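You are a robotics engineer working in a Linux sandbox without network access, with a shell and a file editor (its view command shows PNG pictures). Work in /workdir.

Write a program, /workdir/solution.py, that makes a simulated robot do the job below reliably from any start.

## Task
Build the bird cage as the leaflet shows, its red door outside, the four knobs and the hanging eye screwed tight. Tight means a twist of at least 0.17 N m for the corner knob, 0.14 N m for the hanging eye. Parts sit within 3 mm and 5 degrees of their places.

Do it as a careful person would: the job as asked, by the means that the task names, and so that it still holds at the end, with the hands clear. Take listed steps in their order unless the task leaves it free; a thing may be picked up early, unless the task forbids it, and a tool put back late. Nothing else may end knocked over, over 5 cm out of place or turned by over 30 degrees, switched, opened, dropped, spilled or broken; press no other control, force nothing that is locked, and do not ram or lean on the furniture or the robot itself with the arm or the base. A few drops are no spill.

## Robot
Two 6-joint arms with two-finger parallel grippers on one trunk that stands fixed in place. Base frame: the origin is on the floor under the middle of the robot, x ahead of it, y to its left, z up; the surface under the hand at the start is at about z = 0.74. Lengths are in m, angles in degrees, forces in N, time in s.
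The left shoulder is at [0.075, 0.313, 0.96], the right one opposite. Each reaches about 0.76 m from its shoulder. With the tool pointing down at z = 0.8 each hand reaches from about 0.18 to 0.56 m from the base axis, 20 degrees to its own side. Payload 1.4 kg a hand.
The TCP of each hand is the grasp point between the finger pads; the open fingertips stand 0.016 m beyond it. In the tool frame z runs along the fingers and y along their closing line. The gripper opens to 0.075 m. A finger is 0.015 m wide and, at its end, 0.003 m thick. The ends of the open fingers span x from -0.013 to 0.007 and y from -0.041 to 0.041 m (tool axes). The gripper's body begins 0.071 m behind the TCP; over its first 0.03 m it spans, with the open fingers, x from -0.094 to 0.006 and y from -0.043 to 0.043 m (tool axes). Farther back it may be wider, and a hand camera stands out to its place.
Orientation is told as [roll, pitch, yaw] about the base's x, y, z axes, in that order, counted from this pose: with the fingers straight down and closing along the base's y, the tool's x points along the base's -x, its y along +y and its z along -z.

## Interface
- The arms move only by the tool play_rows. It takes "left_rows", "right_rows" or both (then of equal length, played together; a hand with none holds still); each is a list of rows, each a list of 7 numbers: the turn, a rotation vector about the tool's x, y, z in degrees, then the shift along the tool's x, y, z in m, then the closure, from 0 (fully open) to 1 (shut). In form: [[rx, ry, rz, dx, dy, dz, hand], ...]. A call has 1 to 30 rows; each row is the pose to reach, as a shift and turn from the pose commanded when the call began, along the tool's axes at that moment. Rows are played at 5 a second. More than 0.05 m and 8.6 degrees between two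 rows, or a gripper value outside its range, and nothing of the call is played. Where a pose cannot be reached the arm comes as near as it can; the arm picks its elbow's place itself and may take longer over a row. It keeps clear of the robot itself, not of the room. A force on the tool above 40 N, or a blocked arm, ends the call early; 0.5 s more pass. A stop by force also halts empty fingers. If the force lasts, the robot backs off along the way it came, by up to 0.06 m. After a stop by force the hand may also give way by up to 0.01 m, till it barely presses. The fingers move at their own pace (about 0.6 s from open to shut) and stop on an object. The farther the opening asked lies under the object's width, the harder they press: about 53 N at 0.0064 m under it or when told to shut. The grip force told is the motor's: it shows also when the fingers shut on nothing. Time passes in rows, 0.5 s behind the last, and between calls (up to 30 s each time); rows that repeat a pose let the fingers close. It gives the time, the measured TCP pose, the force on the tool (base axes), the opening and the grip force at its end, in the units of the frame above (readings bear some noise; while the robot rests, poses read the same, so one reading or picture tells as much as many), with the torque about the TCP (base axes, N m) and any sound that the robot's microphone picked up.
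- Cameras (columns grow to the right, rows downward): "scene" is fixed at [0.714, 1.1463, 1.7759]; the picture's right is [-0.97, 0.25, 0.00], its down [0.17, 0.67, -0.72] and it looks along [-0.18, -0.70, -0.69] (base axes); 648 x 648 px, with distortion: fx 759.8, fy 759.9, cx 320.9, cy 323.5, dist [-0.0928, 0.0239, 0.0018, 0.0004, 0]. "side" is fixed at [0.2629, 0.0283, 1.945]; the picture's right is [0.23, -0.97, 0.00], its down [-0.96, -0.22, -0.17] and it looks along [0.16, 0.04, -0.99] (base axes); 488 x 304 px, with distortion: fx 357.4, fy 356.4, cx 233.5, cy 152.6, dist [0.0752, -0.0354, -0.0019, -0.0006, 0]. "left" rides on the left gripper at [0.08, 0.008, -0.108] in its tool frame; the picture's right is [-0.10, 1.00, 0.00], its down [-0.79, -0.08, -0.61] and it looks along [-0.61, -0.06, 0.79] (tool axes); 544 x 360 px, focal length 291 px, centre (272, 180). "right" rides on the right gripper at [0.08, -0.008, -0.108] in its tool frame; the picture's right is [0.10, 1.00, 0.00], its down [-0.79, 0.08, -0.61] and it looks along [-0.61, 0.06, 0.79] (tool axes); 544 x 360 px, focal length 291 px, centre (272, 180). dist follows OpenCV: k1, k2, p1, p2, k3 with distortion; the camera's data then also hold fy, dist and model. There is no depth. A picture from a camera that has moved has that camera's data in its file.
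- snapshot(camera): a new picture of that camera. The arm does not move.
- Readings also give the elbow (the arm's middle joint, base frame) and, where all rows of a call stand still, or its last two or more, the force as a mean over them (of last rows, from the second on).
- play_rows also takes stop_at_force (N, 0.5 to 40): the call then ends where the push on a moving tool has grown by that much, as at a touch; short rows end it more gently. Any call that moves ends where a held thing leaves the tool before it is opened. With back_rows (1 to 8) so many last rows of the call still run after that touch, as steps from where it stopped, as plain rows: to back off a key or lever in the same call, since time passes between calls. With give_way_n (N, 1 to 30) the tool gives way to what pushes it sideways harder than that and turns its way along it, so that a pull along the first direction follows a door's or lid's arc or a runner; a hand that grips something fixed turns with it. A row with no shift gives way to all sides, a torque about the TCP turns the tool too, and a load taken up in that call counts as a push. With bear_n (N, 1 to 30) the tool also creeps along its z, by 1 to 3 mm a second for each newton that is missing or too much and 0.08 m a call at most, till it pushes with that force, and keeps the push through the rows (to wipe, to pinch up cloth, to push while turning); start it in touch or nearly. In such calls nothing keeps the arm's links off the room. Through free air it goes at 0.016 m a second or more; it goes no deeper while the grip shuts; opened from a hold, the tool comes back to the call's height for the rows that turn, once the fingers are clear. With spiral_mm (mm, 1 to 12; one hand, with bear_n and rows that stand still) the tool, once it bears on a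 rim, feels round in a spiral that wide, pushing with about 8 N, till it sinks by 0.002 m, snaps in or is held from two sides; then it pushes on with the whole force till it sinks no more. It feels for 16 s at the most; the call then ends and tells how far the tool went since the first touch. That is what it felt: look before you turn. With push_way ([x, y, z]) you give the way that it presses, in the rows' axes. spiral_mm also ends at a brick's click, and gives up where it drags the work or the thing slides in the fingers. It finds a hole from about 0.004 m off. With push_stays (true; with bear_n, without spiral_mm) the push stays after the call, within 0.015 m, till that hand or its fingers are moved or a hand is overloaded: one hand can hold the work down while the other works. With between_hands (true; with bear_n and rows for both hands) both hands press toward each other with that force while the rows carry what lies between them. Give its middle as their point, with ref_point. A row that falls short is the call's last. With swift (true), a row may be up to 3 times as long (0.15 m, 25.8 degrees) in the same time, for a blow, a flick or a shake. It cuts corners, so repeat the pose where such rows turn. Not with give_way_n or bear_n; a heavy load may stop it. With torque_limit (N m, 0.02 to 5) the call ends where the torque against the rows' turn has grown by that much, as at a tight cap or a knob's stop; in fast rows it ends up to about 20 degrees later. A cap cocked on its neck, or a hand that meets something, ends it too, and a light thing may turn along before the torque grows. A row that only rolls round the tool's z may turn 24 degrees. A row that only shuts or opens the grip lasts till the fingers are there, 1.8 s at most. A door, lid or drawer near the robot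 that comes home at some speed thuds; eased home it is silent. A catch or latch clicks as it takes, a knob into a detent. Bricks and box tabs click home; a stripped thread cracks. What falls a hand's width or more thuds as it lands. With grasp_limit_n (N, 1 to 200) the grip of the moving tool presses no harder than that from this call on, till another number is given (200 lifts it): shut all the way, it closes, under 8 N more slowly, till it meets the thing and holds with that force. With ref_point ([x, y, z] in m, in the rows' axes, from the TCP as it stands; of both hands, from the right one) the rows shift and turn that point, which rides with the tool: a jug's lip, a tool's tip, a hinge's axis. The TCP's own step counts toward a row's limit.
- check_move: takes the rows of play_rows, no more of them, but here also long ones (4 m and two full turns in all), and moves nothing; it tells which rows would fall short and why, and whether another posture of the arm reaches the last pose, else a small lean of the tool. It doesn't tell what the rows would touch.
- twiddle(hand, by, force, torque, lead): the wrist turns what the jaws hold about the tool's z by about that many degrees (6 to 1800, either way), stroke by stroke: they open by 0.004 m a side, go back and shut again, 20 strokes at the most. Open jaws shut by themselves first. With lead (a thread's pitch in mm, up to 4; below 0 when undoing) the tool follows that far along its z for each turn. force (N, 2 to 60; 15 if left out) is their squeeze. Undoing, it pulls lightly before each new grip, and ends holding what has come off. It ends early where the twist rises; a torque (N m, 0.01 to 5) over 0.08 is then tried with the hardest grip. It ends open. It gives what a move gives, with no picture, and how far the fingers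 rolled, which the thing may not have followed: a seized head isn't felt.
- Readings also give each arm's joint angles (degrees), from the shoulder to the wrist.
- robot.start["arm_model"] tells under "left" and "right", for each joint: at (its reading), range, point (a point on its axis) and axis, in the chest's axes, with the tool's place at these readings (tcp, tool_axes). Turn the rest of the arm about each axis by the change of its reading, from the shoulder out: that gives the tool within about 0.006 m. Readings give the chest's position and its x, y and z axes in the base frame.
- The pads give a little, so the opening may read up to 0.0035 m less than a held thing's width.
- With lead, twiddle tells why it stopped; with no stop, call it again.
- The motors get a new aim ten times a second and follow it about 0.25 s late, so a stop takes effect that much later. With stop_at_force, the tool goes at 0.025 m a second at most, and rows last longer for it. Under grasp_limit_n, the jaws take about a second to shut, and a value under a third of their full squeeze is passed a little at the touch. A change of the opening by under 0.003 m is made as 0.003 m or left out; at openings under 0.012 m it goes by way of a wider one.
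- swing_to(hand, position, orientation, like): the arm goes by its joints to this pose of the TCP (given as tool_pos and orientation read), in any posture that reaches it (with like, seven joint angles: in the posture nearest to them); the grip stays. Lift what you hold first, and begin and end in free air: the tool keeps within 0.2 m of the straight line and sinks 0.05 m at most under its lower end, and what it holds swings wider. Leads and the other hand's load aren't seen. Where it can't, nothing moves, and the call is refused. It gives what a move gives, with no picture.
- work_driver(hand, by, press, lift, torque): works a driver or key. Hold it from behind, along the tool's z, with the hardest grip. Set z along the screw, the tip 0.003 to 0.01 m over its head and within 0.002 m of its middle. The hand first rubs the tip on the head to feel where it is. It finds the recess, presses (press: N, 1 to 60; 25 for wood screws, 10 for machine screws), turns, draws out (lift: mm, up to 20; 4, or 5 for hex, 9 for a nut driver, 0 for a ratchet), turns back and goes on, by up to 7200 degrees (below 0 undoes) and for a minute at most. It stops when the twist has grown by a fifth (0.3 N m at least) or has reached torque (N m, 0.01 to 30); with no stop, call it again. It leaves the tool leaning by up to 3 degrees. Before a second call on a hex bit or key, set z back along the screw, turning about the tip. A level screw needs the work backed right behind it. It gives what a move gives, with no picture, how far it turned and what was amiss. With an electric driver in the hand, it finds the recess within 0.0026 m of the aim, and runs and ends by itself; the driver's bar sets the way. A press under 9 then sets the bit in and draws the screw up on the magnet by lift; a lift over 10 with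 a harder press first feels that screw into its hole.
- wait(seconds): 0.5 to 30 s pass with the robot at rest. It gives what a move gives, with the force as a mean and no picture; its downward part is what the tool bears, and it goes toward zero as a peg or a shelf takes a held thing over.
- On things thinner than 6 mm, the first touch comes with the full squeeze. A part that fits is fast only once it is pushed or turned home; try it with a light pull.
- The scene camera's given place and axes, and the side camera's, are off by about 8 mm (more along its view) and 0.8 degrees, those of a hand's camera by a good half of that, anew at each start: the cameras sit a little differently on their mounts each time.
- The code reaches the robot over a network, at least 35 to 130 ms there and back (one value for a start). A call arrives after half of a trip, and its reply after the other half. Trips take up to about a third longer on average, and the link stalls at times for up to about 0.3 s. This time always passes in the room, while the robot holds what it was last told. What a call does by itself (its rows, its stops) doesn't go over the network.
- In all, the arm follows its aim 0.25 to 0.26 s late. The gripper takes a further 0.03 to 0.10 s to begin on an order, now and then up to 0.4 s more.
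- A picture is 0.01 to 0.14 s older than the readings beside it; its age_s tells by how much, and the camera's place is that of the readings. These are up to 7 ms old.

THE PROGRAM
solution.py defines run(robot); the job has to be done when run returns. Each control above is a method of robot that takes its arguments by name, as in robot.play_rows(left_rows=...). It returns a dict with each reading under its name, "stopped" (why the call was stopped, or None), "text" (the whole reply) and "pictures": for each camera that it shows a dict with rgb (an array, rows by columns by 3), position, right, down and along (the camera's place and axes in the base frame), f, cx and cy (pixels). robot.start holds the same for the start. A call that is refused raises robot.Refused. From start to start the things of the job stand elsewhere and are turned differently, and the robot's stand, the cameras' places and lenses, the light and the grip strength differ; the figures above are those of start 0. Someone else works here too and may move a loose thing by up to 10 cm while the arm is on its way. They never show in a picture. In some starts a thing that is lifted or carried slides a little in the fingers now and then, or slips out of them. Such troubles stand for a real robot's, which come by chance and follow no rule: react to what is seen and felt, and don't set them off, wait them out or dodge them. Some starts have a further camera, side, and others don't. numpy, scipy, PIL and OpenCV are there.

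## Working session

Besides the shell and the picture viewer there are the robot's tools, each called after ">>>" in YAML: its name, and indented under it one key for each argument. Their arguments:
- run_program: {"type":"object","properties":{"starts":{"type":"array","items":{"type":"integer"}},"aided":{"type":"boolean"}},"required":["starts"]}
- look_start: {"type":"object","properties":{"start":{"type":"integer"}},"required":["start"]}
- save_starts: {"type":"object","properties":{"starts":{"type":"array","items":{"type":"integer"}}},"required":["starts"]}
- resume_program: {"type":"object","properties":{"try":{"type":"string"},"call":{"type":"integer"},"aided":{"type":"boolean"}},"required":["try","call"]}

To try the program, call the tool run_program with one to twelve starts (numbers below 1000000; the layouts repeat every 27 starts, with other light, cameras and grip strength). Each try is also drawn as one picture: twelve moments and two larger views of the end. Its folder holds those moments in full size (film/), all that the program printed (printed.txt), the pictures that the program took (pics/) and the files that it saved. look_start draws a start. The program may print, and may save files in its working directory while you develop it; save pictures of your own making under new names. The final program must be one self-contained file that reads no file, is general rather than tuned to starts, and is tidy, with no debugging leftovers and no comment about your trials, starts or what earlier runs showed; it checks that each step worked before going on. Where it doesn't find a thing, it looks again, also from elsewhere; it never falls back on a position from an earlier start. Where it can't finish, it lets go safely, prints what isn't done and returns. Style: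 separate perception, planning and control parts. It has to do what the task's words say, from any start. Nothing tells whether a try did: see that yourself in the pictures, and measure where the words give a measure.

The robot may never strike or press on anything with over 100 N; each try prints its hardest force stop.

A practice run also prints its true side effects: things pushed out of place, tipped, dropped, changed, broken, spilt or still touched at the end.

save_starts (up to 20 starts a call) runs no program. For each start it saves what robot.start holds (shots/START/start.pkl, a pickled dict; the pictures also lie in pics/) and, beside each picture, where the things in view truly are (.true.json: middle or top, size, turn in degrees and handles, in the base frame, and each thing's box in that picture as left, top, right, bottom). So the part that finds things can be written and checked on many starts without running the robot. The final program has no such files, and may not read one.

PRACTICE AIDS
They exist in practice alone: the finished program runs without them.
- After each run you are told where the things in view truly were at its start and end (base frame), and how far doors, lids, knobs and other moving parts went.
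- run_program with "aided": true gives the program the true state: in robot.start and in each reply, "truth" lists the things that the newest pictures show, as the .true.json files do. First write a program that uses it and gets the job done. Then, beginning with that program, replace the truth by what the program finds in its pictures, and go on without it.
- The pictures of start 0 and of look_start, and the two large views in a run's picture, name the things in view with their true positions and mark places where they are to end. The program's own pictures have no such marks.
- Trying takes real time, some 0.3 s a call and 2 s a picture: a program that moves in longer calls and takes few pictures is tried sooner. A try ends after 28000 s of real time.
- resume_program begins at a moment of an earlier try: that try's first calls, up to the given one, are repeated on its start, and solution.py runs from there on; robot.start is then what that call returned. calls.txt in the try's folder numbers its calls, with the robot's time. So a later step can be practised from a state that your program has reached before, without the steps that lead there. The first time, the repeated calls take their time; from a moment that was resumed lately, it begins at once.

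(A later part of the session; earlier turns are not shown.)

```bash
cd /workdir; cat src/j_job.py src/i_ctrl.py
```

```text
# ---------------------------------------------------------------------------- the job

def home(arm):
    return arm.inverse(pose((0.29, 0.06 + 0.33 * arm.side, 1.11), tool_axes(45 * DEG, -15 * DEG * arm.side)))


class Worker:
    """Looks at, picks up, passes on and sets down the parts."""

    def __init__(self, robot):
        self.world = World()
        self.rig, self.planner, self.finder = Rig(robot, self.world), Planner(self.world), Finder(self.world)
        self.things, self.tools = self.world.things, self.world.tools
        self.fixed = [name for name in robot.start["pictures"] if name not in HANDS]

    def look(self, camera, only=None):
        picture = self.rig.snapshot(camera)
        picture.supports = self.world.observe(picture, only)
        return picture

    def go(self, hand, goal):
        """Moves an arm to joint angles by a free path, sending the other arm home if it is in the way."""
        tool, idle = self.tools[hand], other(hand)
        blocked = self.planner.space(arm=idle).clearance(tool.arm, goal, tool.opening, self.planner.load(hand))[0] < 0.002
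        corners = None if blocked else self.planner.path(hand, goal)
        if corners is None and travel(self.tools[idle].joints(), home(self.tools[idle].arm)) > 0.02:
            away = self.planner.path(idle, home(self.tools[idle].arm))
            if away is not None:
                self.rig.travel(idle, away)
        corners = self.planner.path(hand, goal) if corners is None else corners
        if corners is None:
            raise Trouble(f"the {hand} arm finds no free path")
        self.rig.travel(hand, corners)

    def go_home(self, hand):
        if travel(self.tools[hand].joints(), home(self.tools[hand].arm)) > 0.02:
            self.go(hand, home(self.tools[hand].arm))

    def make_room(self, hand, poses, opening):
        """Sends the other arm home if it is near where this one has to go."""
        tool, idle = self.tools[hand], self.tools[other(hand)]
        centres, radii = idle.arm.body(idle.joints(), idle.opening, self.planner.load(idle.hand))
        if Space([], centres[0], radii).clearance(tool.arm, tool.arm.inverse(np.array(poses)), opening, self.planner.load(hand),
                                                  own=False).min() < 0.03:
            self.go_home(idle.hand)

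    def peer(self, hand, point, distances, without=()):
        """Takes a hand's picture of a point from a free view, if it has one."""
        space, sight = self.planner.space(arm=other(hand)), self.planner.space(without, other(hand))
        for q, camera in itertools.islice(zip(*self.planner.views(hand, point, distances, space)), 80):
            ray = np.linspace(camera[:3, 3], point + 0.04 * unit(camera[:3, 3] - point), 30)
            if camera[2, 2] < -0.6 and sight.gaps(ray[None], np.zeros(30))[0] > 0.012:
                self.go(hand, q)
                return self.look(hand)
        return None

    def tour(self):
        """Has the hands take pictures of the whole table."""
        pictures, table = [], self.things["table"].pose()
        for hand, spots in (("left", ((-170, 430), (0, 300), (-120, 50))), ("right", ((-150, -420), (0, -250), (-120, 0)))):
            for x, y in spots:
                pictures.append(self.peer(hand, apply(table, (x * MM, y * MM, 0.05)), (0.28, 0.4), self.world.known()))
            self.go_home(hand)
        return list(filter(None, pictures))

    def survey(self, start):
        """Finds the furniture and the parts, and learns on them how the arms and the cameras are off."""
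        for hand in HANDS:
            self.world.sight_fingers(hand, start["pictures"][hand])
            self.rig.anchor(hand)
        for hand in HANDS:
            self.go_home(hand)
        pictures = [self.rig.snapshot(name) for name in self.fixed]
        rack, table = self.things["rack"], self.things["table"]
        if self.finder.find([rack], pictures, 2.0, looks=FULL_RACK):
            raise Trouble("the rack is not to be seen")
        for name, local in SLOTS.items():
            self.things[name].reset(rack, local, spread((0.5, 0.5, 0.1), (0.3, 0.3, 0.5 if "perch" not in name else 5)))
            self.things[name].known = True
        table.reset(rack, slot(5.5, -264, 0), spread((6, 6, 0.1), (0.02, 0.02, 0.2)))
        table.known = True
        for picture in pictures:
            self.world.observe(picture)
        big = [self.things[name] for name in ("leaflet", "base", "roof", "tray")]
        lost = self.finder.find(big, pictures, 3.0)
        for picture in pictures:
            self.world.observe(picture, big)
        self.planner.surveyed = not lost
        pictures += self.tour()
        lost = self.finder.find(lost, pictures, 3.0)
        self.planner.surveyed = not lost
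        self.finder.find([thing for thing in self.things.values() if not thing.known], pictures, 2.0)

    def confirm(self, hand, thing):
        """Looks at a thing, which someone may have moved, and gives it up as lost if it is not about there."""
        if thing.parent is self.world.room:
            thing.loosen(spread((2.5, 2.5, 0), (0, 0, 1.5)), thing.kind.middle)
        if self.look(hand).supports.get(thing, 1) < SUPPORTED and thing.parent is self.world.room:
            self.lose(thing)
            raise Trouble(f"the {thing.name} is not where it was")

    def lose(self, thing):
        thing.attach(self.world.room)
        thing.known = False

    def seek(self, thing):
        """Searches for a thing that has been moved or has fallen, round its last place and then all over the table."""
        near, pictures = thing.middle() * (1, 1, 0) + TABLE_Z * EZ, []
        hands = HANDS if near[1] > 0 else HANDS[::-1]
        for hand, within in zip(hands, (0.15, 0.3)):
            pictures += filter(None, [self.peer(hand, near, (0.28, 0.4), self.world.known())])
            pictures += [self.look(name) for name in self.fixed]
            if not self.finder.find([thing], pictures, 2.0, near=near, within=within):
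                break
            self.go_home(hand)
        else:
            if self.finder.find([thing], self.tour() + [self.look(name) for name in self.fixed], 1.5):
                raise Trouble(f"the {thing.name} is not to be seen")
        log("found", thing.name, thing.middle() * 1000, near * 1000)

    def withdraw(self, hand):
        """Takes a hand out of a tight place: up with what it holds, else back along its fingers."""
        tool, thing = self.tools[hand], self.world.held(hand)
        if thing and tool.opening < thing.grasp.width - 0.0045:
            self.lose(thing)
        elif thing:
            self.rig.glide(hand, shifted(tool.pose(), self.planner.site(thing, thing.pose()).lift * EZ))
        if not self.world.held(hand) and tool.pose()[2, 3] < 1.0:
            self.rig.open(hand, max(tool.opening, 0.02))
            self.rig.glide(hand, backed(tool.pose(), 0.04))

    def persist(self, step, thing, *args):
        """Carries out a step with a thing, starting it afresh after each trouble."""
        for tries_left in reversed(range(6)):
            try:
                for lost in (self.things["base"], thing):
                    if not lost.known:
                        self.seek(lost)
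                return step(thing, *args)
            except Trouble as trouble:
                log("TROUBLE", trouble)
                if not tries_left:
                    raise
                for hand in HANDS:
                    with contextlib.suppress(Trouble):
                        self.withdraw(hand)

    def pick(self, thing, hold):
        """Goes to a thing by sight and shuts a hand on it."""
        hand, grasp = hold
        tool, trim = self.tools[hand], np.zeros(6)

        def goal(back):
            return backed(thing.pose() @ grasp.tool, back)

        if not isinstance(thing.parent, Tool):
            self.make_room(hand, [goal(STANDOFF), goal(0), shifted(goal(0), 0.1 * EZ)], grasp.opening)
        self.rig.open(hand, grasp.opening)
        self.go(hand, tool.arm.inverse(goal(STANDOFF)))
        for back in (0.024, 0):
            self.confirm(hand, thing)
            self.rig.glide(hand, goal(back), trim=trim)
            trim += 0.7 * self.rig.miss(hand, goal(back))
        at = mm(gap(inv(grasp.tool) @ inv(thing.pose()) @ tool.pose(), np.eye(4)))
        opening = self.rig.shut(hand, grasp.force)
        log("at", at, round((opening - grasp.width) * 1000, 1))
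        if not -0.0045 < opening - grasp.width < 0.003:
            self.rig.open(hand, grasp.opening)
            raise Trouble(f"the {hand} hand missed the {thing.name}")
        self.world.grip(thing, hold)

    def check_hold(self, thing):
        """Looks how a thing now sits in the fingers."""
        hand = thing.parent.hand
        if self.tools[hand].opening < thing.grasp.width - 0.0045:
            raise Trouble(f"the {thing.name} slipped out")
        before = thing.local
        thing.loosen(spread((0.7, 0.1, 0.7), (0.3, 1.5, 0.3) if thing.grasp.flat else 1.5), thing.grasp.centre)
        support = self.look(hand).supports.get(thing)
        log("hold", support and round(support, 2), mm(gap(thing.local, before)))

    def let_go(self, hand, grasp):
        self.rig.open(hand, grasp.opening)
        self.tools[hand].strain(0.2 * DEG)
        self.rig.glide(hand, backed(self.tools[hand].pose(), STANDOFF), 0.02)

    def carry(self, thing, T):
        """Takes a held thing to a pose by a free path."""
        tool = thing.parent
        self.go(tool.hand, tool.arm.inverse(T @ inv(thing.local)))
        self.check_hold(thing)

    def set_down(self, thing, site):
        """Lowers a held thing onto the table or the rack and leaves it there."""
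        hand, rough = thing.parent.hand, 1 if site.kind == "table" else 15
        self.rig.glide(hand, shifted(site.pose, -0.0015 * EZ) @ inv(thing.local))
        thing.attach(self.world.room)
        thing.loosen(spread((1.5, 1.5, 3), 3), thing.grasp.centre)
        self.world.expect(thing, self.world.room, site.pose, spread((50, 50, 0.1 * rough), (0.07 * rough, 0.07 * rough, 30)))
        self.let_go(hand, thing.grasp)

    def bring(self, thing, goals, hands=HANDS, liking=None):
        """Brings a thing over one of the goal sites, changing the hold as needed; gives that site."""
        cost, legs = self.planner.route(thing, goals, hands, liking)
        log("route", thing.name, round(cost, 1), show(legs))
        if legs is None:
            raise Trouble(f"no way to bring the {thing.name} to its place")
        for hold, site in legs:
            if not isinstance(thing.parent, Tool):
                lift = self.planner.site(thing, thing.pose()).lift
                self.pick(thing, hold)
                self.rig.glide(hold.hand, shifted(self.tools[hold.hand].pose(), lift * EZ))
                self.check_hold(thing)
            elif thing.parent.hand != hold.hand:
                giver, grasp = thing.parent.hand, thing.grasp
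                self.pick(thing, hold)
                self.let_go(giver, grasp)
                self.go_home(giver)
            self.carry(thing, shifted(site.pose, site.lift * EZ))
            if site.kind in ("table", "rack"):
                self.set_down(thing, site)
        return site

    def regard(self, camera, thing):
        """Looks at a held thing, and seeks it more widely if it does not show where it is thought to be."""
        picture = self.look(camera)
        if picture.supports.get(thing, 1) < SUPPORTED:
            thing.parent.strain(0.7 * DEG)
            thing.loosen(spread((3, 0.5, 3), 3), thing.grasp.centre)
            picture.supports |= self.world.observe(picture, [thing])
        log("   ", camera, round(picture.supports.get(thing, -1), 2), tru(self, thing))
        return picture.supports.get(thing, 0) > SUPPORTED

    def watch(self, thing, target, poses):
        """Sends the free hand to where its camera best shows a held thing and what it goes into."""
        hand, idle = thing.parent.hand, other(thing.parent.hand)
        group = [target] + [one for one in self.world.known() if one.parent is target]
        space = self.planner.space(arm=hand, poses=self.tools[hand].arm.inverse(np.array(poses)))
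        q, cameras = self.planner.views(idle, thing.pose()[:3, 3], (0.12, 0.2 + 1.5 * thing.kind.radius), space, 4000, 200)
        chosen = self.world.rng.permutation(len(q))[:30]
        doubts = [self.world.foresee(idle, q[i], cameras[i], thing, group) for i in chosen]
        log("views", len(q), np.sort(doubts)[:8] * 1000)
        for i in chosen[np.argsort(doubts)[:3]]:
            corners = self.planner.path(idle, q[i])
            if corners is not None:
                self.rig.travel(idle, corners)
                return True
        return False

    def locate(self, thing, target, poses, doubt):
        """Looks from side to side until it is known well enough where a held part is over its target."""
        hand = thing.parent.hand
        for _ in range(3):
            if not self.watch(thing, target, poses):
                break
            self.regard(other(hand), thing)
            self.regard(hand, thing)
            log("  doubt", round(self.world.doubt(thing, target) * 1000, 2))
            if self.world.doubt(thing, target) < doubt:
                break

    def insert(self, thing, target, local, mouth):
        """Lowers a held part into its seat on a target, which it first meets at the height mouth."""
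        tool, hand = thing.parent, thing.parent.hand

        def goal(height):
            return target.pose() @ pose(height * EZ) @ local @ inv(thing.local)

        def offset():
            return gap(inv(target.pose()) @ thing.pose(), local)

        def look():
            tool.strain(0.3 * DEG)
            thing.loosen(spread((0.5, 0.1, 0.5), 1), thing.grasp.centre)
            for camera in (other(hand), hand):
                self.regard(camera, thing)
            log("  seen", mm(offset()))

        trim = np.zeros(6)
        for attempt in range(9):
            self.rig.swoop(hand, goal(mouth + 0.028), goal(mouth + 0.005), goal(mouth + 0.005), trim)
            trim += self.rig.miss(hand, goal(mouth + 0.005)) / (1.3 + attempt / 2)
            log("hover", mm(offset()))
            if attempt % 3 == 0:
                self.locate(thing, target, [goal(height) for height in np.linspace(0, mouth + 0.03, 5)], 0.0007)
            else:
                self.regard(other(hand), thing)
            log("  seen", mm(offset()))
            self.rig.swoop(hand, goal(mouth + 0.028), goal(mouth + 0.005), goal(mouth - 0.006), trim)
            log("down", mm(offset()))
            look()
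            if offset()[2] < mouth - 0.003:
                break
            tool.strain(0.3 * DEG)
        else:
            raise Trouble(f"the {thing.name} does not go in")
        self.rig.glide(hand, goal(-0.002), 0.008, trim)
        log("bottom", mm(offset()), self.rig.reply[f"{hand}_contact_force"])
        look()
        thing.attach(target)
        thing.loosen(spread((1, 1, 2), 1.5))
        self.let_go(hand, thing.grasp)
        for camera in (other(hand), hand):
            self.look(camera)
        log("  left", mm(offset()), tru(self, thing))

    def fit(self, thing, target, seats, mouth):
        """Takes a part to one of the given seats on a target and puts it in."""
        seats = [seat @ twin for seat in seats for twin in thing.kind.twins[::max(len(thing.kind.twins) // 4, 1)]]
        goals = [self.planner.site(thing, target.pose() @ seat, mouth + 0.028) for seat in seats]
        site = self.bring(thing, goals)
        checkpoint(self, "over")
        self.insert(thing, target, next(seat for seat, goal in zip(seats, goals) if goal is site), mouth)

    def build_in(self, thing):
        """Fits a part to the farthest of the seats for its kind that are still empty."""
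        base, kind = self.things["base"], thing.name.split()[0]
        taken = [one.local[:2, 3] for one in self.world.all(kind) if one.parent is base]
        seats = [seat for seat in SEATS[kind] if all(np.linalg.norm(seat[:2, 3] - place) > 0.02 for place in taken)]
        seats.sort(key=lambda seat: -np.linalg.norm((base.pose() @ seat)[:2, 3] - (0.06, 0.3)))
        self.fit(thing, base, seats if kind == "short" else seats[:1], MOUTHS[kind] * MM)

    def park(self, thing):
        """Lays the doorway on the short panels' empty holders, where it no longer hides the long panel."""
        self.bring(thing, [Site(self.things["rack"].pose() @ local, 0.03, "rack") for local in SHELF])

    def put(self, thing, sites):
        """Sets a thing down at one of the given sites on the table."""
        self.bring(thing, sites)

    def put_aside(self, thing):
        sites = self.planner.resting_sites(thing)
        sites.sort(key=lambda site: np.linalg.norm(site.pose[:2, 3] - thing.middle()[:2]) + 0.7 * site.pose[0, 3] + 0.1 * tilt_of(site.pose))
        self.put(thing, sites[:40])

    def in_the_way(self, spot):
        space = Space([(KINDS["base"].shape, spot)])
        loose = [thing for thing in self.world.known() if thing.parent is self.world.room and thing.kind.pinches and thing.name != "base"]
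        return [thing for thing in loose if space.gaps(carried(thing.kind, thing.pose())[None, :, :3], thing.kind.balls[:, 3])[0] < 0.015]

    def place_base(self):
        """Clears a place that both arms reach, and stands the base there with its long sides to the left and right."""
        base, rack = self.things["base"], self.things["rack"].pose()
        x, most = max(0.39, self.things["table"].pose()[0, 3] - 0.25), min(rack[1, 3] - 0.225, 0.06)
        spot = min((flat_pose(x, y, math.pi) for y in np.linspace(min(most, 0), most, 7)),
                   key=lambda T: len(self.in_the_way(T)) + 20 * abs(T[1, 3] - 0.03))
        self.planner.reserved = [(base.kind.shape, spot)]
        for thing in self.in_the_way(spot):
            self.persist(self.put_aside, thing)
            checkpoint(self, thing.name)
        self.persist(self.put, base, [Site(spot @ twin, 0.045, "table") for twin in base.kind.twins])
        base.local = base.kind.nearest_twin(base.local, spot)


def run(robot):
    Worker(robot).survey(robot.start)


# ---------------------------------------------------------------------------- control

FRICTION_LAG = np.array([0.22, 0.5, 0.4, 0.25, 0.33, 0.28]) * DEG


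class Trouble(Exception):
    """A step did not go as it should."""


def eased(count):
    """Shares of a way for so many rows, starting and ending slowly."""
    share = np.arange(1, count + 1) / count
    return share * share * (3 - 2 * share)


class Rig:
    """Drives the robot's arms to true joint angles, and keeps the world's tools up to date."""

    def __init__(self, robot, world):
        self.robot, self.world = robot, world
        self.nominal = {hand: Kinematics(hand) for hand in HANDS}
        self.aim, self.anchored, self.heading = {}, {}, {hand: np.zeros(6) for hand in HANDS}
        self.closure = {hand: 1 - robot.start[f"{hand}_opening"] / FULL_OPENING for hand in HANDS}
        self.note(robot.start)

    def note(self, reply, moved=None, way=()):
        self.reply = {name: value for name, value in reply.items() if name != "pictures"}
        for hand, tool in self.world.tools.items():
            R = Rotation.from_euler("xyz", reply[f"{hand}_orientation"], degrees=True).as_matrix() @ TOOL_DOWN
            reading = self.nominal[hand].inverse(pose(reply[f"{hand}_tool_pos"], R))
            if np.isnan(reading).any():
                reading = np.delete(reply[f"{hand}_joint angles"], 2) * DEG
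            tool.read(reading, reply[f"{hand}_opening"], way if hand == moved else ())

    def snapshot(self, camera):
        return self.world.take(camera, self.robot.snapshot(camera=camera)["pictures"][camera])

    def anchor(self, hand):
        """Makes the pose that is commanded a known one: that at which the hand stands."""
        self.aim[hand], self.anchored[hand] = self.world.tools[hand].reading, True
        T = self.nominal[hand].forward(self.aim[hand])
        angles = Rotation.from_matrix(T[:3, :3] @ TOOL_DOWN).as_euler("xyz", degrees=True)
        try:
            self.note(self.robot.swing_to(hand=hand, position=T[:3, 3].tolist(), orientation=angles.tolist()))
        except self.robot.Refused:
            pass

    def send(self, hand, aims, way=(), **options):
        """Plays one call of rows through joint readings; tells why it was stopped, if it was."""
        steps = inv(self.nominal[hand].forward(self.aim[hand])) @ self.nominal[hand].forward(np.array(aims))
        rows = [[*(rotvec(step[:3, :3]) / DEG).tolist(), *step[:3, 3].tolist(), float(self.closure[hand])] for step in steps]
        reply = self.robot.play_rows(**{f"{hand}_rows": rows}, **options)
        self.note(reply, hand, way)
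        astray = reply["stopped"] or any("out of reach" in name for name in reply)
        self.aim[hand] = self.world.tools[hand].reading if astray else aims[-1]
        self.anchored[hand] &= not astray
        return reply["stopped"]

    def follow(self, hand, q, trim=0.0, **options):
        """Goes through rows of true joint angles, leading each joint by its friction's lag."""
        tool = self.world.tools[hand]
        if np.isnan(q).any():
            raise Trouble(f"the {hand} arm cannot reach")
        headings, lashes = [self.heading[hand]], [tool.lash]
        for step in np.diff(np.vstack([tool.joints(), q]), axis=0):
            headings.append(np.clip(headings[-1] + step / (0.2 * DEG), -1, 1))
            lashes.append(np.clip(lashes[-1] + step / (0.3 * DEG), -1, 1))
        readings = tool.readings_at(q, np.array(lashes[1:]))
        aims = np.clip(readings + FRICTION_LAG * headings[1:] + trim, LIMITS[:, 0] + 0.2 * DEG, LIMITS[:, 1] - 0.2 * DEG)
        for first in range(0, len(q), 30):
            stopped = self.send(hand, aims[first:first + 30], readings[first:first + 30], **options)
            if stopped:
                self.heading[hand] = np.zeros(6)
                return stopped
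        self.heading[hand] = headings[-1]
        lag(hand, aims, tool.reading, headings, tool, self.world.held(hand))
        return None

    def rows(self, hand, corners, pace):
        """Joint angles for rows along straight legs in joint space, at about pace metres a row."""
        arm, rows = self.world.tools[hand].arm, []
        for a, b in zip(corners, corners[1:]):
            poses = arm.forward(np.linspace(a, b, 9))
            steps = np.array([gap(U, T) for T, U in zip(poses, poses[1:])])
            length = 8 * max(np.linalg.norm(steps[:, :3], axis=1).max(), 0.3 * np.linalg.norm(steps[:, 3:], axis=1).max())
            rows.append(a + (b - a) * eased(int(1.5 * length / pace) + 2)[:, None])
        return np.vstack(rows)

    def line(self, hand, start, end, pace):
        """Joint angles for rows along a straight line of the tool."""
        step = gap(end, start)
        length = max(np.linalg.norm(step[:3]), 0.3 * np.linalg.norm(step[3:]))
        poses = [nudge(start, step * share) for share in eased(int(1.5 * length / pace) + 3)]
        return self.world.tools[hand].arm.inverse(np.array(poses))

    def move(self, hand, q, trim=0.0):
        stopped = self.follow(hand, q, trim)
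        if stopped:
            raise Trouble(f"the {hand} arm was stopped: {stopped}")

    def travel(self, hand, corners):
        """Goes along a path through free air."""
        tool = self.world.tools[hand]
        if not self.anchored[hand] or np.abs(self.aim[hand] - tool.reading).max() > 2 * DEG and not self.world.held(hand):
            log("ANCHOR", hand, (self.aim[hand] - tool.reading) / DEG)
            self.anchor(hand)
        self.move(hand, self.rows(hand, corners, 0.036))

    def glide(self, hand, end, pace=0.012, trim=0.0):
        """Moves the tool straight to a pose."""
        self.move(hand, self.line(hand, self.world.tools[hand].pose(), end, pace), trim)

    def swoop(self, hand, top, hover, end, trim):
        """Comes straight from one pose through a second to a third, each joint moving, so that its lag repeats."""
        arm = self.world.tools[hand].arm
        q, stroke = self.line(hand, top, end, 0.006), arm.inverse(hover) - arm.inverse(top)
        way = np.where(stroke > -0.3 * DEG, 1, -1)
        share = np.linalg.norm(arm.forward(q)[:, :3, 3] - top[:3, 3], axis=1) / np.linalg.norm(gap(hover, top)[:3])
        q -= np.outer(np.maximum(1 - share / 0.8, 0), way * np.maximum(2.2 * FRICTION_LAG + 0.2 * DEG - way * stroke, 0))
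        back = self.line(hand, self.world.tools[hand].pose(), arm.forward(q[0]), 0.014)
        self.move(hand, np.vstack([back, q[:1], q]), trim)

    def miss(self, hand, T):
        """By how much the joints fall short of those for the pose T."""
        tool = self.world.tools[hand]
        return tool.arm.inverse(T) - tool.joints()

    def open(self, hand, opening):
        self.closure[hand] = float(np.clip(1 - opening / FULL_OPENING, 0, 1))
        if abs(self.world.tools[hand].opening - opening) > 0.001:
            self.send(hand, [self.aim[hand]] * 2, grasp_limit_n=200)

    def shut(self, hand, force):
        """Shuts the fingers, and gives the opening at which they stop."""
        self.closure[hand] = 1.0
        self.send(hand, [self.aim[hand]] * (3 if force > 50 else 6), grasp_limit_n=200 if force > 50 else force)
        return self.world.tools[hand].opening
```

```bash
cd /workdir; cat src/h_plan.py
```

```text
# ---------------------------------------------------------------------------- planning

SWEEP = np.array([0.45, 0.45, 0.35, 0.25, 0.2, 0.12])  # how far the hand goes per radian of each joint
MARGIN, STANDOFF, FAR = 0.014, 0.05, 0.05
NO_LOAD = np.zeros((0, 4))


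def other(hand):
    return HANDS[hand == "left"]


def travel(a, b):
    return np.linalg.norm((a - b) * SWEEP, axis=-1)


def carried(kind, T):
    """The balls that enclose a part at the pose T."""
    return np.column_stack([apply(T, kind.balls[:, :3]), kind.balls[:, 3]])


def backed(tool, distance):
    return tool @ pose(-distance * EZ)


def line(start, end, count):
    """Poses that go evenly from one to another."""
    return np.array([nudge(start, gap(end, start) * share) for share in np.linspace(0, 1, count)])


class Space:
    """The solids, and the balls of an arm, that something has to keep clear of."""

    def __init__(self, placed, centres=np.zeros((0, 3)), radii=np.zeros(0)):
        self.placed, self.centres, self.radii = placed, centres, radii
        corners = np.array([apply(T, (s.lo + s.hi + CORNERS * (s.hi - s.lo)) / 2) for s, T in placed]).reshape(-1, 8, 3)
        self.lo, self.hi, self.into = corners.min(1), corners.max(1), [inv(T) for _, T in placed]

    def gaps(self, centres, radii, far=FAR):
        """For each row of balls the least gap, as far as it is under the given distance."""
        points, radii = centres.reshape(-1, 3), np.tile(radii, len(centres))
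        least, reach = np.full(len(points), far), radii[:, None] + far
        lo, hi = points - reach, points + reach
        for i in np.flatnonzero(((self.lo < hi.max(0)) & (self.hi > lo.min(0))).all(1)):
            near = np.flatnonzero(((lo < self.hi[i]) & (hi > self.lo[i])).all(1))
            if len(near):
                least[near] = np.minimum(least[near], self.placed[i][0].distance(apply(self.into[i], points[near])) - radii[near])
        if len(self.centres):
            near = np.flatnonzero(((lo < self.centres.max(0) + 0.05) & (hi > self.centres.min(0) - 0.05)).all(1))
            least[near] = np.minimum(least[near], (cdist(points[near], self.centres) - self.radii).min(1) - radii[near])
        return least.reshape(len(centres), -1).min(1)

    def clearance(self, arm, q, opening, load=NO_LOAD, far=FAR, own=True):
        """For rows of joint angles, how far an arm and its load are from the rest and from each other."""
        centres, radii = arm.body(q, opening, load)
        links, hand = np.flatnonzero(arm.link < 3), np.r_[len(arm.link) - 9, len(radii) - len(load):len(radii):5]
        apart = np.linalg.norm(centres[:, links, None] - centres[:, None, hand], axis=3) - radii[links, None] - radii[hand]
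        return np.minimum(self.gaps(centres, radii, far), apart.min((1, 2)) if own else far)


Site = collections.namedtuple("Site", "pose lift kind")  # a place for a part, and how far above it the part is free


class Planner:
    """Finds free paths, and chains of holds that take a part from where it is to where it should be."""

    def __init__(self, world):
        self.world, self.rng, self.surveyed, self.reserved = world, np.random.default_rng(2), False, []

    def space(self, without=(), arm=None, poses=None):
        """All that is known but some things, and with one of the arms, as it stands or at given joint angles."""
        placed = [(thing.kind.shape, thing.pose()) for thing in self.world.known() if thing not in without
                  and (not isinstance(thing.parent, Tool) or thing.parent.hand == arm)]
        placed.append((STAND, np.eye(4)))
        if self.world.things["table"].known:
            placed.append((SURROUNDS, self.world.things["table"].pose()))
        if not self.surveyed:
            placed.append((UNSEEN, np.eye(4)))
        if arm is None:
            return Space(placed)
        tool = self.world.tools[arm]
        centres, radii = tool.arm.body(tool.joints() if poses is None else poses, tool.opening)
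        return Space(placed, centres.reshape(-1, 3), np.tile(radii * 1.15, len(centres)))

    def load(self, hand):
        thing = self.world.held(hand)
        return carried(thing.kind, thing.local) if thing else NO_LOAD

    def effort(self, hand, q):
        """A cost that grows toward the joints' limits and is infinite beyond them."""
        room = joint_room(q - self.world.tools[hand].errors[0]) / DEG
        stretch = np.maximum(q[..., 1] - 25 * DEG, 0) / (50 * DEG)
        return np.where(room > 3, 1.5 * np.exp(-(np.maximum(room, 3) - 3) / 5) + stretch, np.inf)

    def path(self, hand, goal):
        """Joint angles between which the arm can go straight to get to the goal, or None."""
        tool, space, load = self.world.tools[hand], self.space(arm=other(hand)), self.load(hand)
        ends = np.array([tool.joints(), goal])
        tight = space.clearance(tool.arm, ends, tool.opening, load)
        margin = wanted = MARGIN + (0.012 if len(load) > 100 else 0)

        def free(a, b):
            q = np.linspace(a, b, int(travel(a, b) / 0.012) + 2)
            need = np.minimum(wanted, (tight - 0.002 + 0.2 * travel(q[:, None], ends)).min(1))
            return all((space.clearance(tool.arm, q[k::4], tool.opening, load, wanted + MM) >= need[k::4]).all()
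                       for k in (2, 0, 1, 3) if k < len(q))

        if free(*ends):
            return ends
        for count, wanted in ((60, margin), (250, margin), (250, 0.7 * margin), (700, 0.5 * margin)):
            nodes = np.vstack([ends, self.waypoints(hand, ends, count)])
            fine = np.concatenate([space.clearance(tool.arm, part, tool.opening, load) for part in np.array_split(nodes, 12)])
            nodes = nodes[(fine > np.minimum(wanted, tight.max())) | (np.arange(len(nodes)) < 2)]
            costs, sound = travel(nodes[:, None], nodes) + 0.03, set()
            for _ in range(count * 2):
                way = shortest(costs, 0, 1)
                if way is None:
                    break
                legs = sorted(zip(way, way[1:]), key=lambda leg: min(leg) > 1)
                bad = next((leg for leg in legs if leg not in sound and not (free(*nodes[list(leg)]) and not sound.add(leg))), None)
                if bad is None:
                    return nodes[way]
                costs[bad] = costs[bad[::-1]] = np.inf
        return None

    def waypoints(self, hand, ends, count):
        """Joint angles to try a path through: above and round its ends, and scattered between them."""
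        arm = self.world.tools[hand].arm
        steps = [(0, 0, z) for z in (0.03, 0.06, 0.1, 0.15, 0.2)] + [(-0.05, 0, 0.02), (0, 0.06, 0.02), (0, -0.06, 0.02)]
        near = [shifted(T, step) for T in arm.forward(ends) for step in steps]
        near += [backed(T, distance) for T in arm.forward(ends) for distance in (0.04, 0.09)]
        between = ends[0] + (ends[1] - ends[0]) * self.rng.choice((0, 0.2, 0.4, 0.6, 0.8, 1), (count, 1))
        between += self.rng.uniform(0.1, 1, (count, 1)) * (self.rng.normal(size=(count, 6)) * (15, 12, 14, 16, 14, 18)
                                                           + (0, -16, 2, -14, 0, 0)) * DEG
        nodes = np.vstack([arm.inverse(np.array(near)), between])
        return nodes[np.isfinite(self.effort(hand, nodes))]

    def site(self, thing, T, least=0.03):
        """A site at the pose T, with the lift that frees the part from what stands round it."""
        balls, lifts = carried(thing.kind, T), np.arange(least, 0.24, 0.01)
        gaps = self.space([thing]).gaps(balls[:, :3] + lifts[:, None, None] * EZ, balls[:, 3], 0.018)
        return Site(T, lifts[gaps.argmax()], "seat")

    def reach(self, hand, grasps, sites):
        """The cost of each grasp at each site, as far as the joints and the table allow it."""
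        arm = self.world.tools[hand].arm
        tools = np.array([site.pose for site in sites]) @ np.array([grasp.tool for grasp in grasps])[:, None]
        lifts = np.broadcast_to([site.lift for site in sites], tools.shape[:2])
        balls = np.vstack([arm.balls[arm.link == 6], arm.finger[:2]])
        lowest = (tools[..., 2, :3] @ balls[:, :3].T - balls[:, 3]).min(-1) + tools[..., 2, 3]
        cost = np.where(lowest > TABLE_Z, 0.0, np.inf)
        for back, up in ((0, 0), (0, 1), (STANDOFF, 0)):
            open_ = np.isfinite(cost)
            poses = backed(tools[open_], back)
            poses[:, 2, 3] += up * lifts[open_]
            cost[open_] = np.maximum(cost[open_], self.effort(hand, arm.inverse(poses)))
        return cost

    def access(self, space, hold, site):
        """A cost for the tightness of going to a grasp at a site and lifting from it; infinite where it touches."""
        arm, grasp = self.world.tools[hold.hand].arm, hold.grasp
        tool = site.pose @ grasp.tool
        near = space.clearance(arm, arm.inverse(line(tool, backed(tool, STANDOFF), 4)), grasp.opening, far=0.015).min()
        if near > 0.002 and site.lift:
            q = arm.inverse(line(tool, shifted(tool, site.lift * EZ), int(site.lift / 0.025) + 2)[1:])
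            near = min(near, space.clearance(arm, q, grasp.width, far=0.015).min())
        return 1.5 * math.exp(-(near - 0.002) / 0.004) if near > 0.002 else math.inf

    def passing(self, space, giver, taker, site):
        """Whether one hand can take a part from the other at a site."""
        for mover, still in ((taker, giver), (giver, taker)):
            arm = self.world.tools[still.hand].arm
            centres, radii = arm.body(arm.inverse(site.pose @ still.grasp.tool), still.grasp.width)
            if self.access(Space(space.placed, centres[0], radii * 1.1 + 0.002), mover, site) == math.inf:
                return False
        return True

    def choices(self, thing, sites, hands):
        """All holds that reach one of the sites, with their costs there."""
        holds, costs = [], []
        for hand in hands:
            cost = self.reach(hand, thing.kind.grasps, sites) + np.array([grasp.cost for grasp in thing.kind.grasps])[:, None]
            chosen = np.flatnonzero(np.isfinite(cost).any(1))
            holds += [Hold(hand, thing.kind.grasps[i]) for i in chosen]
            costs.append(cost[chosen])
        return holds, np.vstack(costs)

    def table(self, holds, sites):
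        """The cost of each hold at each site."""
        cost = np.empty((len(holds), len(sites)))
        for hand in {hold.hand for hold in holds} if sites else ():
            rows = [i for i, hold in enumerate(holds) if hold.hand == hand]
            cost[rows] = self.reach(hand, [holds[i].grasp for i in rows], sites)
        return cost

    def route(self, thing, goals, hands=HANDS, liking=None):
        """The cost of a way for a thing to one of the goal sites, and its legs: each a hold and the site it leads to."""
        space, start = self.space([thing]), self.site(thing, thing.pose())
        access = functools.cache(lambda hold, k: self.access(space, hold, goals[k] if k >= 0 else start) if k >= 0 or not held else 0)
        held = isinstance(thing.parent, Tool)
        firsts, first_costs = ([self.world.hold(thing)], np.zeros((1, 1))) if held else self.choices(thing, [start], hands)

        def at_goals(holds):
            return self.table(holds, goals) + (liking(holds, goals) if liking and holds else 0)

        totals, best = first_costs + at_goals(firsts), (math.inf, None)
        for i, k in zip(*np.unravel_index(np.argsort(totals, axis=None), totals.shape)):
            if totals[i, k] >= best[0] - 0.2 or access.cache_info().currsize > 900:
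                break
            if access(firsts[i], -1) < math.inf:
                best = min(best, (totals[i, k] + access(firsts[i], -1) + access(firsts[i], k), [(firsts[i], goals[k])]),
                           key=lambda option: option[0])
        if best[0] < 6:
            return best
        lasts = self.choices(thing, goals, hands)[0]
        last_costs = at_goals(lasts) + np.array([hold.grasp.cost for hold in lasts]).reshape(-1, 1)
        entries = self.usable(firsts, first_costs, lambda hold, k: access(hold, -1))
        exits = self.usable(lasts, last_costs, access)
        return min(best, self.relay(thing, space, entries, exits, goals, hands), key=lambda option: option[0])

    def usable(self, holds, costs, access):
        """A varied choice of the holds that are free at a site: for each its cost and that site's number."""
        found, tries = {}, collections.Counter()
        order = np.argsort(costs + self.rng.uniform(0, 2.5, costs.shape), axis=None)
        for i, k in zip(*np.unravel_index(order[:np.isfinite(costs).sum()], costs.shape)):
            hold = holds[i]
            if hold not in found and tries[hold.hand] < 400:
                tries[hold.hand] += 1
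                if access(hold, k) < math.inf:
                    found[hold] = (costs[i, k] + access(hold, k), k)
                    tries[hold.hand] += 6
        return found

    def relay(self, thing, space, entries, exits, goals, hands):
        """The cheapest chain of holds from an entry to an exit, changing on the table or between the hands."""
        if not entries or not exits:
            return math.inf, None
        grasps = thing.kind.grasps
        spare = [Hold(hand, grasps[i]) for hand in hands for i in self.rng.permutation(len(grasps))[:90]]
        holds = list(dict.fromkeys([*entries, *exits, *spare]))
        rests, airs = self.resting_sites(thing), self.air_sites(thing, space) if len(hands) == 2 and thing.kind.radius < 0.15 else []
        at_rest, in_air = self.table(holds, rests), self.table(holds, airs)
        apart, n = self.hands_apart(holds), len(holds)
        own = np.array([hold.grasp.cost for hold in holds])
        costs = np.full((n + 2, n + 2), np.inf)
        costs[n, :n] = [entries.get(hold, (np.inf,))[0] + 0.01 for hold in holds]
        costs[:n, n + 1] = [exits.get(hold, (np.inf,))[0] - hold.grasp.cost + 0.01 for hold in holds]
        free = functools.cache(lambda i, k: self.access(space, holds[i], rests[k]) < 1.2)
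        by_table, by_air = soft_least(at_rest) + 3, soft_least(in_air) + apart + 3.5
        for _ in range(300):
            costs[:n, :n] = np.minimum(by_table, by_air) + own
            way, legs = shortest(costs, n, n + 1), []
            if way is None:
                break
            for i, j in zip(way[1:-2], way[2:-1]):
                links, table, sites = (by_table, at_rest, rests) if by_table[i, j] < by_air[i, j] else (by_air, in_air, airs)
                both = table[i] + table[j]
                site = next((sites[k] for k in np.argsort(both)[:min(6, np.isfinite(both).sum())] if (
                    free(i, k) and free(j, k) if sites is rests else self.passing(space, holds[i], holds[j], sites[k]))), None)
                if site is None:
                    links[i, j] = np.inf
                    costs[n, i] += 0.1
                    costs[j, n + 1] += 0.1
                    break
                legs.append((holds[i], site))
            else:
                last = holds[way[-2]]
                return costs[way[:-1], way[1:]].sum(), legs + [(last, goals[exits[last][1]])]
        return math.inf, None

    def hands_apart(self, holds):
        """For each pair of holds a cost for the nearness of the hands; infinite for the same hand or where they meet."""
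        arm = self.world.tools["left"].arm
        shapes = [np.vstack([arm.balls[arm.link == 6], arm.fingers(hold.grasp.opening)[::2]]) for hold in holds]
        centres = np.array([apply(hold.grasp.tool, balls[:, :3]) for hold, balls in zip(holds, shapes)])
        radii, left = shapes[0][:, 3], np.array([hold.hand == "left" for hold in holds])
        cost = np.full((len(holds), len(holds)), np.inf)
        for i in np.flatnonzero(left) if not left.all() else ():
            gaps = (cdist(centres[~left].reshape(-1, 3), centres[i]) - radii).min(1).reshape(-1, len(radii)) - radii
            cost[i, ~left] = cost[~left, i] = np.where(gaps.min(1) > 0.005, 3 * np.exp(-gaps.min(1) / 0.008), np.inf)
        return cost

    def resting_sites(self, thing, count=400):
        """Free places on the table where the thing can be set down."""
        kind, table = thing.kind, self.world.things["table"]
        if not kind.stands:
            return []
        space = Space(self.space([thing, table]).placed + (self.reserved if kind is not KINDS["base"] else []))
        places = self.rng.uniform((0.28, -0.5, -math.pi), (0.64, 0.62, math.pi), (3000, 3))
        poses = np.array([flat_pose(*place) @ kind.stands[self.rng.integers(len(kind.stands))] for place in places])
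        balls = kind.balls[np.linspace(0, len(kind.balls) - 1, 40).astype(int)]
        centres = balls[:, :3] @ poses[:, :3, :3].transpose(0, 2, 1) + poses[:, None, :3, 3]
        inside = (np.abs(apply(inv(table.pose()), centres)) < table.kind.shape.hi - 0.025)[..., :2].all((1, 2))
        centres[..., 2] = np.maximum(centres[..., 2], TABLE_Z + 0.012)
        clear = space.gaps(centres[inside], balls[:, 3] * 0, 0.031) > 0.03
        return [Site(T, 0.04, "table") for T in poses[inside][clear][:count]]

    def air_sites(self, thing, space, count=700):
        """Free places in the air, between the arms, for a handover."""
        kind, sites = thing.kind, []
        upright = Rotation.from_rotvec(self.rng.normal(size=(count // 2, 3)) * 0.3) * Rotation.from_euler(
            "z", self.rng.uniform(0, 2 * math.pi, count // 2))
        for R in np.concatenate([upright.as_matrix(), Rotation.random(count, self.rng).as_matrix()]):
            middle = self.rng.uniform((0.33, -0.12, 0.88), (0.55, 0.12, 1.15))
            if space.gaps(middle[None, None], np.array([kind.radius]))[0] > 0.03:
                sites.append(Site(pose(middle - R @ kind.middle, R), 0.0, "air"))
        return sites

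    def views(self, hand, target, distances, space, count=1500, wanted=80):
        """Joint angles, the nearest first, at which a hand's camera has a free sight of a point."""
        tool, mount = self.world.tools[hand], self.world.cameras[hand].local
        heading, dip, roll, distance = self.rng.uniform((-2.6, 0.15, -1.0, distances[0]), (2.6, 1.5, 1.0, distances[1]), (count, 4)).T
        R = turns(2, heading - math.pi / 2) @ turns(0, -math.pi / 2 - dip) @ turns(2, roll)
        cameras = np.tile(np.eye(4), (count, 1, 1))
        cameras[:, :3, :3], cameras[:, :3, 3] = R @ rot_x(-15 * DEG), target - R[:, :, 2] * distance[:, None]
        q = tool.arm.inverse(cameras @ inv(mount))
        cost = self.effort(hand, q) * 0.3 + np.nan_to_num(travel(q, tool.joints()))
        order, free = np.argsort(cost)[:np.isfinite(cost).sum()], []
        for first in range(0, len(order), 100):
            part = order[first:first + 100]
            free += list(part[space.clearance(tool.arm, q[part], tool.opening, self.load(hand)) > 0.02])
            if len(free) > wanted:
                break
        return q[free], cameras[free]


def soft_least(costs):
    """For each pair of rows, about the least sum of their costs in one column."""
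    odds = np.exp(-3 * costs).astype(np.float32)
    with np.errstate(divide="ignore"):
        return np.maximum(-np.log(odds @ odds.T).astype(float) / 3 + 1, 0)


def shortest(costs, start, end):
    """The nodes on the cheapest way through a table of costs, or None."""
    distances, before = csgraph.dijkstra(np.where(np.isfinite(costs), costs, 0), indices=start, return_predecessors=True)
    way = [end]
    while np.isfinite(distances[end]) and way[0] != start:
        way.insert(0, before[way[0]])
    return way if np.isfinite(distances[end]) else None
```

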